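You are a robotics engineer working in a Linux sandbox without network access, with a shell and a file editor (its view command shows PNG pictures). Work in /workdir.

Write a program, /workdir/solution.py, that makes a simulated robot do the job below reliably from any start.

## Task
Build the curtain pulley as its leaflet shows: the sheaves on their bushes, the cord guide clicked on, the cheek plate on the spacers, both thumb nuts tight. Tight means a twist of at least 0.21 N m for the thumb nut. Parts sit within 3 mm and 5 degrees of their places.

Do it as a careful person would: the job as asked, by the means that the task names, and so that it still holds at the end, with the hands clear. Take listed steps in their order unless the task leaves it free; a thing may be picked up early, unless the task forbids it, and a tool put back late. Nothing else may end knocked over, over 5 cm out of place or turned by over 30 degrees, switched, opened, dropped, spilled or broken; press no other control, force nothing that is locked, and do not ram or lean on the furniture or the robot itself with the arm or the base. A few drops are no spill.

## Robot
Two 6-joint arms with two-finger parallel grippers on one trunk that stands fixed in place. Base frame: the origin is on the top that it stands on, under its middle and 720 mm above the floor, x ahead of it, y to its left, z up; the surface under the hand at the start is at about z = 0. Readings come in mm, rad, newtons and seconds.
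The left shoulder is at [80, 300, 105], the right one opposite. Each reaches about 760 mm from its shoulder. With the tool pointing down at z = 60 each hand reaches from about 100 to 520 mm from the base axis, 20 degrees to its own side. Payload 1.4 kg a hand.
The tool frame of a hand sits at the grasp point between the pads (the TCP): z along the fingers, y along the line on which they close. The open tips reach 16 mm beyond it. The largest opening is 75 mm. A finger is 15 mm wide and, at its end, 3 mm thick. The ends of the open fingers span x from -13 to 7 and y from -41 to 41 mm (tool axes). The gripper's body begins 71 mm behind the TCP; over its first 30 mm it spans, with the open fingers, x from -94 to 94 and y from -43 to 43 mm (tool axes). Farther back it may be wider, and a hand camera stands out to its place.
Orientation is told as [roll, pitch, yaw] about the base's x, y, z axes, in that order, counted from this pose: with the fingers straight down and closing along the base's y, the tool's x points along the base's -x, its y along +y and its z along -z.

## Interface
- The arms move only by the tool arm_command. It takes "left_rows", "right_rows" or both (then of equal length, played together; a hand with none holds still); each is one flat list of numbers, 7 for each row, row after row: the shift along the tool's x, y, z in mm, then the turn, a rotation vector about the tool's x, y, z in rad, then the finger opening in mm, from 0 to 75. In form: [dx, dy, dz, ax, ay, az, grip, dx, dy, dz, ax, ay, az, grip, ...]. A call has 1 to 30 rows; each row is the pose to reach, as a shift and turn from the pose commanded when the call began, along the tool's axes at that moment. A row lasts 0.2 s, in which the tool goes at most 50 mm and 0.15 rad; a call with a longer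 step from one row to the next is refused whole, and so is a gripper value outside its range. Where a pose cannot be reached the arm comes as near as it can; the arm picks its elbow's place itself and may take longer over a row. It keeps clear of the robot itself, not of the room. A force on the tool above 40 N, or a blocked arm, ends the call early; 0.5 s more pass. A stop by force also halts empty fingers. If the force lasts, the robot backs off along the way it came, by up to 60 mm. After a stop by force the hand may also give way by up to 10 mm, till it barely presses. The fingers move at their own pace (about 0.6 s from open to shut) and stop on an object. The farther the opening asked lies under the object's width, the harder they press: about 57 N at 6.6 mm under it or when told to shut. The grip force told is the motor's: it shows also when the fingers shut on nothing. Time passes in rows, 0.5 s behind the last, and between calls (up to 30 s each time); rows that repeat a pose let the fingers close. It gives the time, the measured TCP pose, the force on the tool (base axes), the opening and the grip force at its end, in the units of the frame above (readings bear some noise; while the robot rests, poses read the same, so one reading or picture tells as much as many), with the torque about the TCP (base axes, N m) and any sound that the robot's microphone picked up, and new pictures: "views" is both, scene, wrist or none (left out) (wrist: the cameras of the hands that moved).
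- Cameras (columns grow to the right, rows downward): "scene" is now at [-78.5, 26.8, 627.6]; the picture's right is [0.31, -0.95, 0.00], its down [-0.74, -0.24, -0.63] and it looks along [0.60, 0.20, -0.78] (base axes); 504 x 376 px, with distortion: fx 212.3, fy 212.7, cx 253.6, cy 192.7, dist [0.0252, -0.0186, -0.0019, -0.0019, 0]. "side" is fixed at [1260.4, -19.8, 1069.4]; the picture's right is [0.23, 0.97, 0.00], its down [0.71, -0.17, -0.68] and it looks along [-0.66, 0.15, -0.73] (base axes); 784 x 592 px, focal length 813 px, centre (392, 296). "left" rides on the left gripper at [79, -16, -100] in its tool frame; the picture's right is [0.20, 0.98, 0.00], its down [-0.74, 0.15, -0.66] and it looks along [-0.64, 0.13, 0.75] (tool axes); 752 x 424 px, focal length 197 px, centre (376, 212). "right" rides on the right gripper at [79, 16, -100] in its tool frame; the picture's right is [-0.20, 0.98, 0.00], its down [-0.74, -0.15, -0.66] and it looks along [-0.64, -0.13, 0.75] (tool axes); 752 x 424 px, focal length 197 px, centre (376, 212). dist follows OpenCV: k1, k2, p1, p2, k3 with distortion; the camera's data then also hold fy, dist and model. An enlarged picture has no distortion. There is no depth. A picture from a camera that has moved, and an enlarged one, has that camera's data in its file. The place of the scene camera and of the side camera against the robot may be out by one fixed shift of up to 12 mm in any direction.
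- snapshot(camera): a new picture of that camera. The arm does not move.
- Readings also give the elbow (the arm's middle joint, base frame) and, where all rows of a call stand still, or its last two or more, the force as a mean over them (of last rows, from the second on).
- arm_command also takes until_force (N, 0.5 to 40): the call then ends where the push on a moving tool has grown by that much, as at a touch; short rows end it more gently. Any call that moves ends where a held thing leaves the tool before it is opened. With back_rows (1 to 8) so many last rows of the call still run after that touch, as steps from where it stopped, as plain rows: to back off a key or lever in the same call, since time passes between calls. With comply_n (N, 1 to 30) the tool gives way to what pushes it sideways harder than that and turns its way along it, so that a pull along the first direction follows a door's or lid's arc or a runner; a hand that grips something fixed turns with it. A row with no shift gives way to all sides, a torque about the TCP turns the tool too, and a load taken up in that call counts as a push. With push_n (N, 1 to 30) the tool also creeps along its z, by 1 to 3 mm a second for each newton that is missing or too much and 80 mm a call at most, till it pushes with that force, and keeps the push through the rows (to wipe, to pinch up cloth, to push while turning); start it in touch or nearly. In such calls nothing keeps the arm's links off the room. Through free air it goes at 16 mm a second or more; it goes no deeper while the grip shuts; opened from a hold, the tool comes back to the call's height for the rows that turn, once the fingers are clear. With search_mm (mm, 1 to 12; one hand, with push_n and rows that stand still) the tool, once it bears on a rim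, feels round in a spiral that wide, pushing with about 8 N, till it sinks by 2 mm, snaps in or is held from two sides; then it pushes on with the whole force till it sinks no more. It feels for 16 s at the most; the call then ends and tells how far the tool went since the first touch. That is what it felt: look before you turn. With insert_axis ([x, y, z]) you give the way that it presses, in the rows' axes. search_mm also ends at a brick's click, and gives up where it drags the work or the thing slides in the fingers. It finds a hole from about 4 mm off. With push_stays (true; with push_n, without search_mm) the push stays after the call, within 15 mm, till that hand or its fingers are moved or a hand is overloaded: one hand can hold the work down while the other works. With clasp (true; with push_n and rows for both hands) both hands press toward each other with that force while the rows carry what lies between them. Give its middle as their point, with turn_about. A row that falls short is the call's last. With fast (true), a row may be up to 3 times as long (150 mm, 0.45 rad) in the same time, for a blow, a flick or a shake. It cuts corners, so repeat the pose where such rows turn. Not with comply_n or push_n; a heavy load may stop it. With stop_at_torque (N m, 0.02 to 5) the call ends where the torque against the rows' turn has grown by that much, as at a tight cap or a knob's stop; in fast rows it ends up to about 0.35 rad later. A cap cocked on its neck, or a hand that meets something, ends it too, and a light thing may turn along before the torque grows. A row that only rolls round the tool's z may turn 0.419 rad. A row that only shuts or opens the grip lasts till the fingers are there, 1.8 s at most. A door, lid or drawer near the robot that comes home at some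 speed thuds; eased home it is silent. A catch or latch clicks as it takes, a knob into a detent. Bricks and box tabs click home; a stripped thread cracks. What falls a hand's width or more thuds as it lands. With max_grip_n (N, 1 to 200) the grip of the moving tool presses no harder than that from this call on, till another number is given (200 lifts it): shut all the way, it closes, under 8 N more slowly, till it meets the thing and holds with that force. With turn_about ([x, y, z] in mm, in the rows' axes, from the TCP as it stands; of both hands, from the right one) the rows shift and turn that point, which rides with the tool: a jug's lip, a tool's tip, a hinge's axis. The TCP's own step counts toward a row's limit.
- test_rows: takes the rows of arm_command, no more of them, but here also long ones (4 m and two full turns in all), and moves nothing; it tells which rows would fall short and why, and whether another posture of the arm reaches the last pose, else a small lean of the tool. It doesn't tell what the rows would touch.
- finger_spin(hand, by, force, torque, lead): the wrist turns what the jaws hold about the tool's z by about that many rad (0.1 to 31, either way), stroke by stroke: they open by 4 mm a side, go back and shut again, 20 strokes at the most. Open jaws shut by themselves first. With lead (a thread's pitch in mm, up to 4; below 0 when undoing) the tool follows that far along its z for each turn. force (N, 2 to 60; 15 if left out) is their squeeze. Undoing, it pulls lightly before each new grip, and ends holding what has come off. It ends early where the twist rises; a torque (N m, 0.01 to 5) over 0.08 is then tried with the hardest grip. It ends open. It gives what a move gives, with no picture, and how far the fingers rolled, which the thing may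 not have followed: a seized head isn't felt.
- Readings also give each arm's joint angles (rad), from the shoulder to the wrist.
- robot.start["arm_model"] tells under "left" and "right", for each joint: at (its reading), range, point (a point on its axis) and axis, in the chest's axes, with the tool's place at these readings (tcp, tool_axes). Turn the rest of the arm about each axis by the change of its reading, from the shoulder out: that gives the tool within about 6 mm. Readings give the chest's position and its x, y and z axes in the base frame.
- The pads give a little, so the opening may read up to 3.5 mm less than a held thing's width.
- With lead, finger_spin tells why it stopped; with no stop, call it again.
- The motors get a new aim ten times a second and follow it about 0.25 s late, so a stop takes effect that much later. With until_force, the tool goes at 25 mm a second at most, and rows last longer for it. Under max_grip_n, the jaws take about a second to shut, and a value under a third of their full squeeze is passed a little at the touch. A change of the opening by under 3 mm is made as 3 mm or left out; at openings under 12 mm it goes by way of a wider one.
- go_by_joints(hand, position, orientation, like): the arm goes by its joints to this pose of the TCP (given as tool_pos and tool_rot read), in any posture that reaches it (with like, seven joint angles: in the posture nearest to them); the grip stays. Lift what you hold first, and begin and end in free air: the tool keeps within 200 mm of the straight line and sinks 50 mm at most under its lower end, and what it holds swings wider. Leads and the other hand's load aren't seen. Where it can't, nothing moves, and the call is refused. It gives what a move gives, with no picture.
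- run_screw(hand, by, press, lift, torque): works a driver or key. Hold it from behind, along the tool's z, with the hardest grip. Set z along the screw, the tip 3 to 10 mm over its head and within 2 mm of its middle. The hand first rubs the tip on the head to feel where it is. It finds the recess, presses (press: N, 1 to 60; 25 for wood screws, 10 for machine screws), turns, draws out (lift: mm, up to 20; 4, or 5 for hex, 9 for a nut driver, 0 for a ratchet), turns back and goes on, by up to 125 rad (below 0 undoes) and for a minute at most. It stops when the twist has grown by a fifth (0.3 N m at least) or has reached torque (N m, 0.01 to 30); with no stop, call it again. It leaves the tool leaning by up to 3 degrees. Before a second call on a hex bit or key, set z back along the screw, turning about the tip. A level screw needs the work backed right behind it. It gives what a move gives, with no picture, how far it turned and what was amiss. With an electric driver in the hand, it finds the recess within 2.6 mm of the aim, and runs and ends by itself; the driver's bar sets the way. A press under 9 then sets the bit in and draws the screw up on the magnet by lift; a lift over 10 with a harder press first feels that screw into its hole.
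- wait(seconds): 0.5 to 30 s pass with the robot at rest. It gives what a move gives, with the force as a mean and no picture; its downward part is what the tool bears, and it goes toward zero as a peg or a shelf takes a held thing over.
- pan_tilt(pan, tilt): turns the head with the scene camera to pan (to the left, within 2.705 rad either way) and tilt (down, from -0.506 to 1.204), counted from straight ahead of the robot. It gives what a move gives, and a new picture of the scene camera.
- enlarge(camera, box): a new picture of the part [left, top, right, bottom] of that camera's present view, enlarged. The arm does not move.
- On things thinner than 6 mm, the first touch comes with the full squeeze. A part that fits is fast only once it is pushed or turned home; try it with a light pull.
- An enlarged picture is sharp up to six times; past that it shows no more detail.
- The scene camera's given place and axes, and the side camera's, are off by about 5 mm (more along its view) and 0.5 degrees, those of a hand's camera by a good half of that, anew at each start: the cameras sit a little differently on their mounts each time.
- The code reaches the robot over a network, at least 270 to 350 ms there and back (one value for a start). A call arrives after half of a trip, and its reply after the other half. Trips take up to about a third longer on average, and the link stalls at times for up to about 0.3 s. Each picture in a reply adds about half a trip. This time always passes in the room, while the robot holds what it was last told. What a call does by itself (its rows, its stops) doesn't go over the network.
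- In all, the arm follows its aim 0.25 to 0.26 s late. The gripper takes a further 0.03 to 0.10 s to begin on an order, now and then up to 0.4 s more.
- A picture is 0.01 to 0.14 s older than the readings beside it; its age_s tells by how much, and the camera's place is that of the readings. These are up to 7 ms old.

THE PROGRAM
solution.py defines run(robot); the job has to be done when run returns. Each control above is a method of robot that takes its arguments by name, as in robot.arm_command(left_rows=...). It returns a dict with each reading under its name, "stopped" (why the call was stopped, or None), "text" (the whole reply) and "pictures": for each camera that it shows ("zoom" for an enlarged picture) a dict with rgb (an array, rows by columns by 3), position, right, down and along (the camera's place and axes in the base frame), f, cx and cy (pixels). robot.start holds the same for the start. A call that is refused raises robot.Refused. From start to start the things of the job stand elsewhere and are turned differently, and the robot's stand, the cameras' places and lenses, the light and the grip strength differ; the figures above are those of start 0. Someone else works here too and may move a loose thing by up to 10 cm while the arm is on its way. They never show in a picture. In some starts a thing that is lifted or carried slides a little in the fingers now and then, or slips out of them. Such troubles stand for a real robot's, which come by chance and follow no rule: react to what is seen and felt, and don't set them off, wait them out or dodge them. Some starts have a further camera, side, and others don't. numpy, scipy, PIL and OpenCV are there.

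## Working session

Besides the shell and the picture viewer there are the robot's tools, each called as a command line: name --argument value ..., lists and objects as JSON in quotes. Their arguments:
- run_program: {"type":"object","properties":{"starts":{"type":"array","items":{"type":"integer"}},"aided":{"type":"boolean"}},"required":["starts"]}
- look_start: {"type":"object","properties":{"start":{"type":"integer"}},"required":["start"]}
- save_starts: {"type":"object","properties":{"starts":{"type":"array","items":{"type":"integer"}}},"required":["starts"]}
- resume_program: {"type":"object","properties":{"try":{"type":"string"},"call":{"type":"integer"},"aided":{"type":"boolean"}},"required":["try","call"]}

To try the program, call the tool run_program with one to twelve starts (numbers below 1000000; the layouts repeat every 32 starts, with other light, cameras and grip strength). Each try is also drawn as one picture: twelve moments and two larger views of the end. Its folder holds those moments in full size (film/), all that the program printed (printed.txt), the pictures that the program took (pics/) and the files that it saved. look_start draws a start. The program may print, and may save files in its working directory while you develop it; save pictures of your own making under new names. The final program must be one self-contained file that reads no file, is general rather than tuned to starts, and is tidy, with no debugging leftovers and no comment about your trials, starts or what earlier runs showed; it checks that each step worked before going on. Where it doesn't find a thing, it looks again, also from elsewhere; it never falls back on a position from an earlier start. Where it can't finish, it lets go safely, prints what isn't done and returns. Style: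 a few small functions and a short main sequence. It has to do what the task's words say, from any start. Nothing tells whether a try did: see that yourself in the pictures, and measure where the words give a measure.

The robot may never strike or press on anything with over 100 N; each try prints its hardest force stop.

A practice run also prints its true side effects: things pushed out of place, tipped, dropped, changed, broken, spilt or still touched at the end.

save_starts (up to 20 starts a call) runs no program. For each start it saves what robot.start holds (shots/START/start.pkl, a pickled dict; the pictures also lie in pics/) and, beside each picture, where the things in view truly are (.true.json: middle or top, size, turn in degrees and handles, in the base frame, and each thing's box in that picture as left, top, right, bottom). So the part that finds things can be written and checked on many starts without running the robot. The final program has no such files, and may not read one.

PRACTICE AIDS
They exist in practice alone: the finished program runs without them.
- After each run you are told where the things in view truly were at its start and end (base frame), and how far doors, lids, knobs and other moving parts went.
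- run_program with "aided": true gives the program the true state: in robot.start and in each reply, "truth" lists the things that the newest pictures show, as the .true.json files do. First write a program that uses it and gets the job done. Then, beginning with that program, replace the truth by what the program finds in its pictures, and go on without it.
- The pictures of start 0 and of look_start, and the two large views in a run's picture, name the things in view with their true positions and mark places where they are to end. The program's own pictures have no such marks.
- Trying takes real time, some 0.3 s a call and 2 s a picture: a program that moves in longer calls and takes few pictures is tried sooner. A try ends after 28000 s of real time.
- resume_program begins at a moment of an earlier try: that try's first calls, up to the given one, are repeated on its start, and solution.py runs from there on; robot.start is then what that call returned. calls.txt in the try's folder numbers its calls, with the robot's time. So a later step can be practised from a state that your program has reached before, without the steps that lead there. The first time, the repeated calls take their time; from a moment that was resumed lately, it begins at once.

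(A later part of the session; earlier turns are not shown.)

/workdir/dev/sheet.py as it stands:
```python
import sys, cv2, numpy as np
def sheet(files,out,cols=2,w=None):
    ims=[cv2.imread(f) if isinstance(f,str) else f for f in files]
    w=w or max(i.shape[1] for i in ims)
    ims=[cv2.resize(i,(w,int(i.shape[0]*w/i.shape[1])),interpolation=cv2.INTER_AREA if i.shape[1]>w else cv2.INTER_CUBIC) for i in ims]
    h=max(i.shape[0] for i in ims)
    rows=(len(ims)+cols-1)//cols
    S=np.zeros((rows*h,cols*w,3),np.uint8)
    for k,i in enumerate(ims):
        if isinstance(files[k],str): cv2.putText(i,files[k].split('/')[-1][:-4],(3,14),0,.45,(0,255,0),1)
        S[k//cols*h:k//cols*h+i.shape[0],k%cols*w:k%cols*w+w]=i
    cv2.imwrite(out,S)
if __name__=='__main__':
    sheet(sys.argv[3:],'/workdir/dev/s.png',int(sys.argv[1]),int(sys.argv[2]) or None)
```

View /workdir/runs/067_start265/film.png

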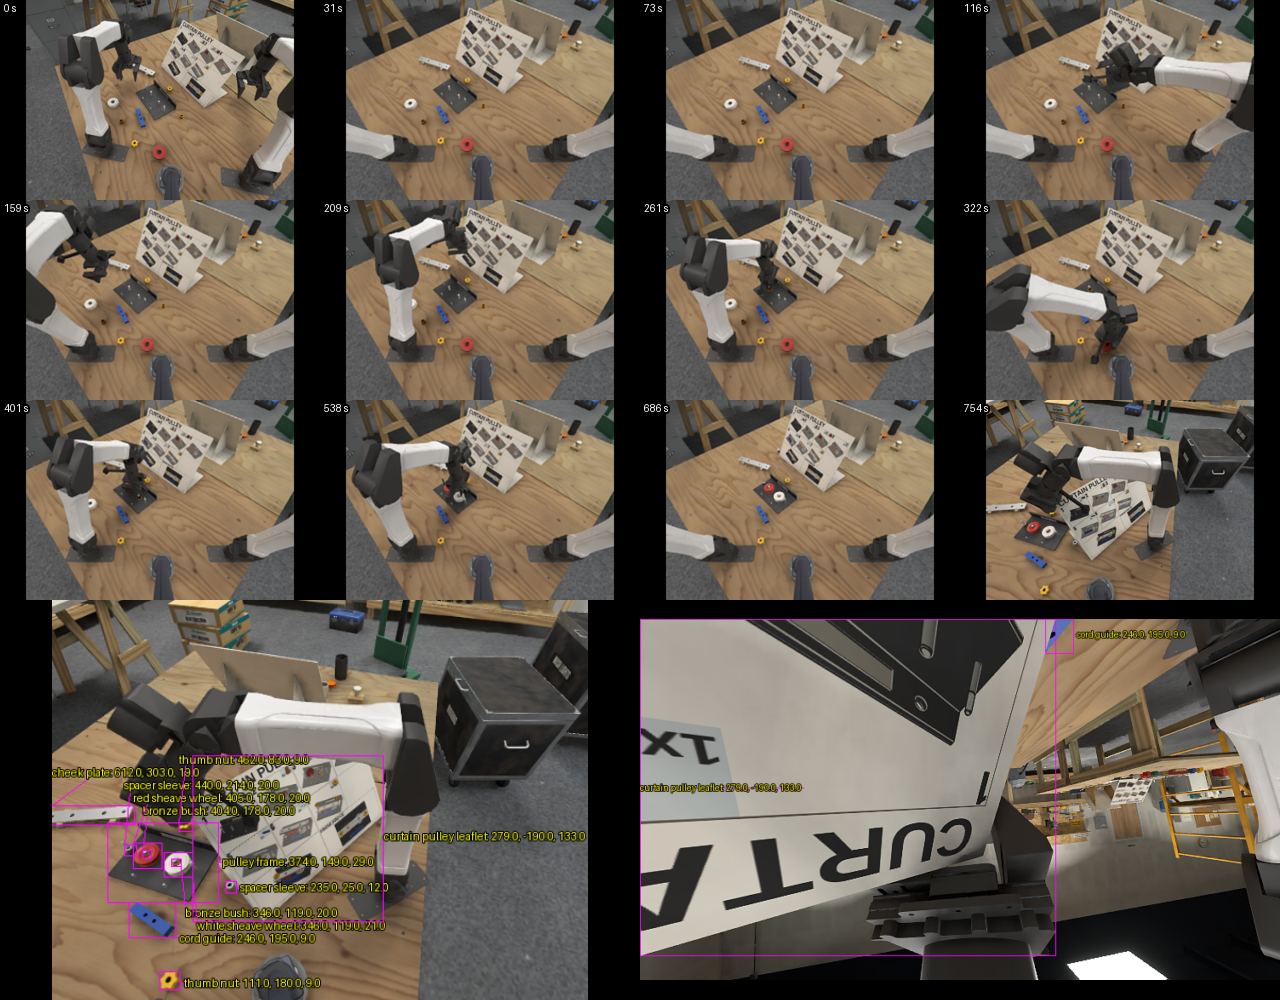

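```bash
cd /workdir; grep -n "STOPPED" runs/066_start265/trace.txt | head; awk '/CHECKPOINT 329/,/CHECKPOINT 514/' runs/066_start265/trace.txt | cut -c1-220 | head -120; sed -n 380,420p runs/066_start265/calls.txt | cut -c1-200
```

```text
193: 380.6    STOPPED stopped in row 6 (left hand): the force on the tool changed by as much
263: 473.6    STOPPED stopped in row 5 (left hand): the force on the tool changed by as much
337: 570.2    STOPPED stopped in row 6 (left hand): the force on the tool changed by as much
389: 750.4    STOPPED stopped in row 9 (right hand): the force on the tool passed its limit 
403: 858.4    STOPPED stopped in row 4 (left hand): the arm was blocked (forearm on somethin
435: 956.5    STOPPED stopped in row 5 (right hand): the force on the tool changed by as muc
441: 965.2    STOPPED stopped in row 5 (right hand): the force on the tool changed by as muc
608:1246.9    STOPPED stopped in row 3 (left hand): the force on the tool changed by as much
725:1408.5    STOPPED stopped in row 3 (left hand): the force on the tool changed by as much
921:1732.6    STOPPED stopped in row 3 (left hand): the force on the tool changed by as much
 585.0 CHECKPOINT 329 spacer
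 585.0 make_way  -1.0
 614.3    grip 0.0 40.2
 626.6    move [614.2 129.9  34. ] off [ 2.1 -0.7  1.4] [-0.3 -0.4 -0.4] F [ 0.2 -0.8 -0.4] gap 0.0
 630.0    move [659.5  86.   34. ] off [ 4.3  8.6 11.3] [ 0.4 -1.4  0.8] F [0.  2.3 1.4] gap 0.0
 632.0    move [558.3 129.9 104. ] off [ -1.9  -4.  -17.9] [ 0.   2.  -0.8] F [ 2.2 -1.1 -0.2] gap 0.0
 640.8 survey 
 659.2 found [('gui', 1, 244, 192, 9), ('pla', 0, 606, 297, 19), ('nut', 0, 465, 76, 9), ('spa', 0, 734, 152, 12), ('nut', 0, 108, 177, 9)] frame [371.96 145.11] leaflet [609.49 -61.79] -138.6 MISSING []
 659.2   survey ->  cpu 21
 659.2   make_way ->  cpu 23
 659.2 plan l 33 t66
 659.2 pick  
 696.8    fit spacer [172] 0.89 [ 0.21 -0.17 -0.05 -0.05 -0.07 -0.  ]
 699.9    move [734.8 156.2  44.3] off [ 0.5  1.9 -1.1] [-0.3 -0.4  0.1] F [ 7.6  0.1 -1.2] gap 35.9
 699.9    fit spacer [173] 0.91 [ 0.1  -0.07 -0.01 -0.1  -0.06  0.  ]
 701.8    move [737.5 154.3  46.4] off [-0.6  1.4 -0.6] [-0.1 -0.1  0. ] F [ 0.5 -0.2 -0.1] gap 35.9
 701.8    fit spacer [174] 0.89 [ 0.01 -0.   -0.    0.01 -0.   -0.  ]
 703.7    move [738.1 153.8  44.9] off [-0.1  1.2  2.5] [-0.1 -0.2 -0. ] F [-2.5  0.  -0.3] gap 35.9
 704.8    move [738.1 153.8  39.9] off [ 0.1 -0.7  6.6] [-0.1 -0.2 -0. ] F [-4.2  1.4  0.9] gap 35.9
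 705.8    move [738.1 153.8  36.9] off [ 0.7 -0.1 10.3] [-0.1 -0.6 -0.1] F [-1.3  0.3  1.4] gap 35.9
 706.9    move [738.1 153.8  33.9] off [0.9 0.5 6.8] [ 0.  -0.3  0. ] F [-7.2  0.6  0.6] gap 35.9
 708.0    move [738.1 153.8  30.9] off [ 0.3 -0.1  5.3] [ 0.1 -0.2 -0.1] F [0.2 0.5 0. ] gap 35.9
 709.0    move [738.1 153.8  27.9] off [ 0.5 -0.7  2.7] [ 0.  -0.1 -0.1] F [1.4 0.  0.8] gap 35.9
 711.2    move [738.1 153.8  24.9] off [ 0.  -0.2  1.5] [ 0.  -0.1  0. ] F [-2.7  0.   1.2] gap 35.9
 712.7    grip 16.3 60.0
 713.8    move [708.2 165.6  59.9] off [-1.1 -3.8 -2.3] [0.2 0.2 0.1] F [-2.2  0.6  0.3] gap 16.3
 713.8   pick -> True cpu 1
 713.8 set_down  left  
 719.7    fit spacer [175] 0.52 [ 1.7  -2.34 -0.82 -0.57  0.56  0.  ]
 719.7    fit spacer [176] 0.58 [-0.21 -0.08 -0.   -0.71  0.76  0.  ]
 723.6    move [262.9 -10.   41.7] off [-0.5 -0.6 -0.6] [ 0.3 -0.2  0. ] F [-0.9 -0.4  0.2] gap 16.3
 726.8    move [264.4 -15.6  33.7] off [ 0.6 -0.7  0.6] [-0.  -0.2 -0. ] F [ 1.6 -1.   0.1] gap 16.3
 727.9    push [264.9 -16.3  34.4] off [-0.9  0.1 -0.3] [0.3 0.3 0. ] F 0 [-1.   0.8  0. ] T [-0.04 -0.04 -0.01]
 730.8    push [257.3   8.2  68.8] off [-1.  -0.3 -5.2] [0.7 0.7 0.2] F 0 [ 1.3 -0.4 -0.2] T [-0.04  0.    0.06]
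 730.8 plan r 2 t10
 730.8 pick  
 750.4    STOPPED stopped in row 9 (right hand): the force on the tool passed its limit 
 750.4 !! Trouble: the right arm was stopped: stopped in row 9 (right hand): the force on the tool passed its limit at 94 N (the readings are from after the stop); the commanded pose is now the measured one.
 759.2 survey 
 777.2 found [('gui', 1, 244, 192, 9), ('pla', 0, 606, 297, 19), ('nut', 0, 457, 78, 9), ('nut', 0, 108, 177, 9)] frame [372.02 145.15] leaflet [609.02 -68.1 ] -139.4 MISSING ['spacer']
 777.2   survey ->  cpu 41
 777.2 come_over  ('spacer', (92.0, 0, 8.0)) 10
 818.8    fit frame [178] 0.88 [ 1.44 -0.93 -0.58  0.04 -0.01  0.03]
 818.8    fit spacer [179] 0.36 [-0.05 -0.06 -0.09 -0.55  0.11 -0.  ]
 818.8   seated NONE
 818.8 explore  
 829.6 found [('gui', 1, 244, 192, 9), ('pla', 0, 606, 297, 19), ('nut', 0, 457, 78, 9), ('nut', 0, 108, 177, 9), ('spa', 0, 232, 20, 12)] frame [372.02 145.15] leaflet [609.02 -68.1 ] -139.4 MISSING []
 829.6   explore ->  cpu 8
 829.6 plan l 2 t0
 829.6 pick  
 858.4    STOPPED stopped in row 4 (left hand): the arm was blocked (forearm on somethin
 858.4 !! Trouble: the left arm was stopped: stopped in row 4 (left hand): the arm was blocked (forearm on something outside); the commanded pose is now the measured one.
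 866.6 survey 
 884.9 found [('gui', 1, 244, 192, 9), ('pla', 0, 606, 297, 19), ('nut', 0, 457, 78, 9), ('nut', 0, 108, 177, 9), ('spa', 0, 232, 22, 12)] frame [371.99 145.13] leaflet [615.01 -70.54] -138.3 MISSING []
 884.9   survey ->  cpu 38
 884.9 explore  
 884.9 plan r 3 t10
 884.9 pick  
 927.2    fit spacer [182] 0.95 [-0.01  0.01  0.    0.02  0.01 -0.  ]
 930.1    move [237.4  18.   45.1] off [-0.5 -0.3 -0.4] [-0.1  0.2  0. ] F [-0.7 -0.1  0.1] gap 35.9
 931.2    move [235.2  19.1  31.1] off [0.5 0.4 1.4] [0.1 0.1 0. ] F [-1.  -0.8  1.2] gap 35.9
 934.5    move [234.   19.8  23.1] off [ 0.5 -0.   0.4] [ 0.  -0.1 -0.3] F [ 0.2  0.1 -0.3] gap 35.9
 936.0    grip 16.6 59.8
 937.1    move [239.3  16.9  58.1] off [ 0.6  0.1 -3.5] [-0.5  0.6 -0.3] F [ 0.9  1.8 -0.7] gap 16.6
 937.1   pick -> True cpu 0
 941.8 enter  right ('spacer', (92.0, 0, 8.0))
 941.8    fit spacer [183] 0.95 [-0.79 -0.18 -0.13 -0.07 -0.15  0.01]
 941.8    fit frame [184] 0.93 [ 1.05  0.21 -0.33  0.02  0.08 -0.05]
 941.8   sight [-1.   2.7 69.2] tilt [-0.1 -0.8 -0. ]
 945.4    move [304.7  77.1  91.2] off [0.3 0.3 1. ] [-0. -0. -0.] F [-0.1  0.4 -0.3] gap 16.6
 945.4    fit spacer [185] 0.96 [ 0.02  0.02  0.01  0.07 -0.02  0.03]
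 945.4    fit frame [186] 0.92 [ 1.16  0.47 -0.52  0.01 -0.01 -0.04]
 945.4   sight [ 0.5  0.1 61.1] tilt [-0.  -0.1 -0. ]
 949.1    move [304.9  76.9  84.2] off [-0.   0.6  0.9] [-0.1  0.2  0. ] F [1.2 0.8 0.8] gap 16.6
 949.1    fit spacer [187] 0.96 [ 0.    0.   -0.04 -0.01  0.05  0.06]
 949.1    fit frame [188] 0.92 [ 1.22  0.1  -0.19 -0.02 -0.14 -0.  ]
 949.1   sight [ 0.2  0.1 53.3] tilt [ 0.   0.1 -0. ]
 953.1    push [304.8  77.1  76.7] off [ 0.5 -1.1 -5.5] [-0.4  0.3 -0.1] F 2 [-0.1  1.2 -0.5] T [-0.03  0.03 -0.01]
 953.1    fit spacer [189] 0.91 [-0.08  0.01  0.06  0.02  0.04  0.03]
 953.1    fit frame [190] 0.92 [ 1.19  0.39 -0.41 -0.06 -0.13 -0.05]
 953.1   sight [-1.  -0.7 39.8] tilt [ 0.   0.6 -0. ]
 953.1 work_down  right ('spacer', (92.0, 0, 8.0))  39.79
 956.5    STOPPED stopped in row 5 (right hand): the force on the tool changed by as muc
 956.5    push [304.9  77.   28.4] off [ 0.  -1.4 33.4] [-0.3  0.3  0. ] F 0 [-1.8 -1.5 -0.2] T [-0.02  0.01 -0.04]
 956.5    fit spacer [191] 0.96 [ 0.07 -0.02  0.18 -0.02 -0.21  0.01]
 956.5    fit frame [192] 0.94 [ 1.47  0.56 -0.58  0.09 -0.19 -0.05]
 956.5   sight [-1.1 -0.6 30.6] tilt [ 0.2  0.1 -0. ]
 963.4    push [304.8  76.9  58.8] off [ 0.  -0.9 -8.3] [-0.8  0.5 -0.2] F 2 [ 0.1  0.3 -0.7] T [ 0.02 -0.01 -0.01]
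 965.2    STOPPED stopped in row 5 (right hand): the force on the tool changed by as muc
 965.2    push [304.8  76.8  28.2] off [-0.2 -0.7 10.7] [-0.5  0.4 -0.2] F 0 [ 0.   0.9 -0.7] T [0.01 0.03 0.03]
 965.2    fit spacer [193] 0.92 [ 0.32 -0.18  0.02 -0.57 -0.83  0.01]
 965.2    fit frame [194] 0.91 [ 1.28  0.62  0.09  0.01  0.11 -0.01]
 965.2   sight [-0.7 -0.1  7.5] tilt [-0.5  0.1  0. ]
 972.0    push [305.   76.7  35.9] off [-0.6 -0.4 -4.5] [-0.6  0.5  0. ] F 2 [0.5 0.7 0.8] T [-0.01  0.02  0.02]
 973.5    push [305.   76.7  28.4] off [ 0.3 -0.1  3.2] [-0.  -0.1  0. ] F 0 [2.2 4.9 2.2] T [-0.06  0.    0.01]
 973.5    fit spacer [195] 0.95 [ 0.2  -0.05  0.07 -0.14 -0.24 -0.  ]
 973.5    fit frame [196] 0.87 [ 1.12  0.87  0.28 -0.01  0.12  0.05]
 973.5   sight [0.2 0.  0.2] tilt [-0.2 -0.2 -0. ]
 976.1    push [305.3  76.6  31.6] off [ 0.  -0.3  0.3] [-0. -0. -0.] F 0 [ 0.2 -0.5 -0.4] T [ 0.02  0.02 -0.05]
 979.0    push [303.   72.2  67. ] off [ 0.5  0.4 -1.3] [-0.  -0.  -0.1] F 0 [-0.6 -2.9 -2.5] T [ 0.03 -0.01 -0.01]
 979.0   work_down -> True cpu 1
 979.0    fit frame [197] 0.90 [ 0.94  0.44  0.49  0.    0.23 -0.03]
 979.0    fit spacer [198] 0.97 [ 0.01  0.    0.02 -0.   -0.   -0.  ]
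 979.0   seated [0.3 0.2 0.8] tilt [-0.2  0.2]
 979.0 CHECKPOINT 514 cord guide
380 708.0 s arm_command
381 709.0 s arm_command
382 710.1 s arm_command
383 711.2 s arm_command
384 712.7 s arm_command
385 713.8 s arm_command
386 719.7 s arm_command
387 720.1 s enlarge
388 722.5 s arm_command
389 723.6 s arm_command
390 724.7 s arm_command
391 725.8 s arm_command
392 726.8 s arm_command
393 727.9 s arm_command
394 729.2 s arm_command
395 730.8 s arm_command
396 732.4 s arm_command
397 739.6 s arm_command
398 740.9 s arm_command
399 747.9 s arm_command
400 750.4 s arm_command
401 757.4 s arm_command
402 759.2 s arm_command
403 760.6 s pan_tilt
404 761.1 s enlarge
405 761.7 s enlarge
406 762.2 s enlarge
407 762.7 s enlarge
408 763.3 s enlarge
409 763.8 s enlarge
410 764.3 s enlarge
411 764.9 s enlarge
412 765.4 s enlarge
413 765.9 s enlarge
414 766.5 s enlarge
415 767.0 s enlarge
416 767.5 s enlarge
417 768.1 s enlarge
418 768.6 s enlarge
419 769.2 s enlarge
420 769.7 s enlarge
```

View /workdir/runs/066_start265/film.png

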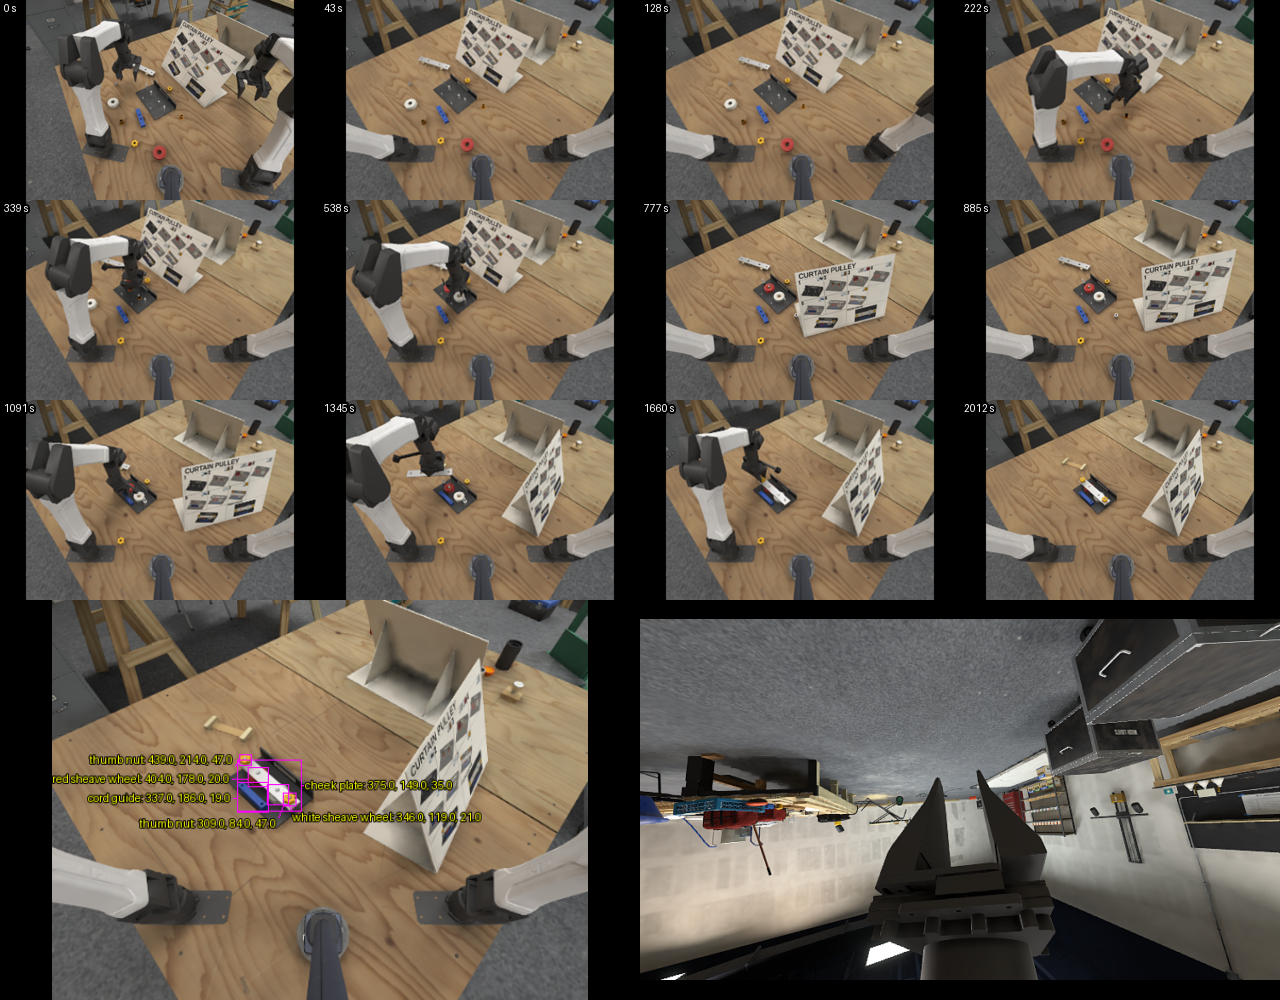

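```bash
cd /workdir; ls runs/066_start265/f17* runs/066_start265/pics | head -40; ls runs/066_start265/film; python3 dev/sheet.py 3 500 runs/066_start265/f171* runs/066_start265/f172* runs/066_start265/f174* runs/066_start265/f175* runs/066_start265/f176* runs/066_start265/f177*
```

```text
runs/066_start265/f170_spacer_90.jpg
runs/066_start265/f171_survey.jpg
runs/066_start265/f172_spacer_89.jpg
runs/066_start265/f173_spacer_91.jpg
runs/066_start265/f174_spacer_89.jpg
runs/066_start265/f175_spacer_52.jpg
runs/066_start265/f176_spacer_58.jpg
runs/066_start265/f177_survey.jpg
runs/066_start265/f178_frame_88.jpg
runs/066_start265/f179_spacer_36.jpg

runs/066_start265/pics:
000_left.json
000_left.png
000_right.json
000_right.png
000_scene.json
000_scene.png
000_side.json
000_side.png
001_scene.json
001_scene.png
002_zoom.json
002_zoom.png
013_scene.json
013_scene.png
014_zoom.json
014_zoom.png
015_zoom.json
015_zoom.png
016_zoom.json
016_zoom.png
017_zoom.json
017_zoom.png
018_zoom.json
018_zoom.png
019_zoom.json
019_zoom.png
020_zoom.json
020_zoom.png
00_0s.png
01_43s.png
02_128s.png
03_222s.png
04_339s.png
05_538s.png
06_777s.png
07_885s.png
08_1091s.png
09_1345s.png
10_1660s.png
11_2012s.png
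```

View /workdir/dev/s.png

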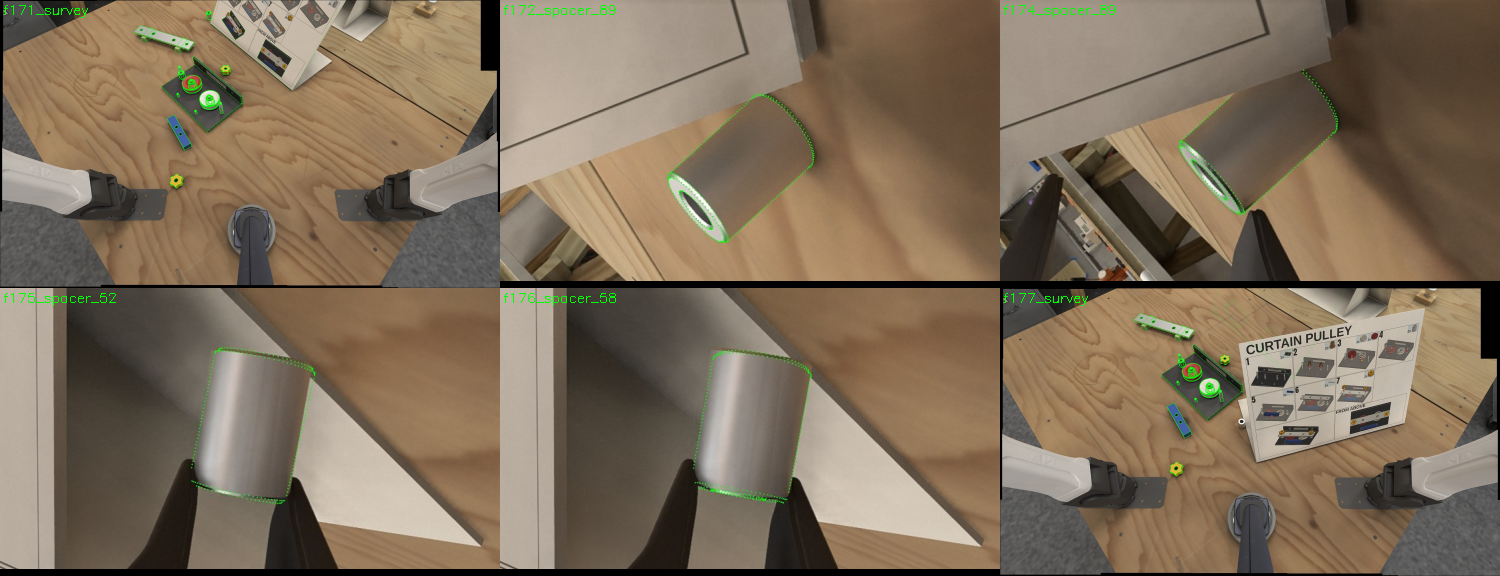

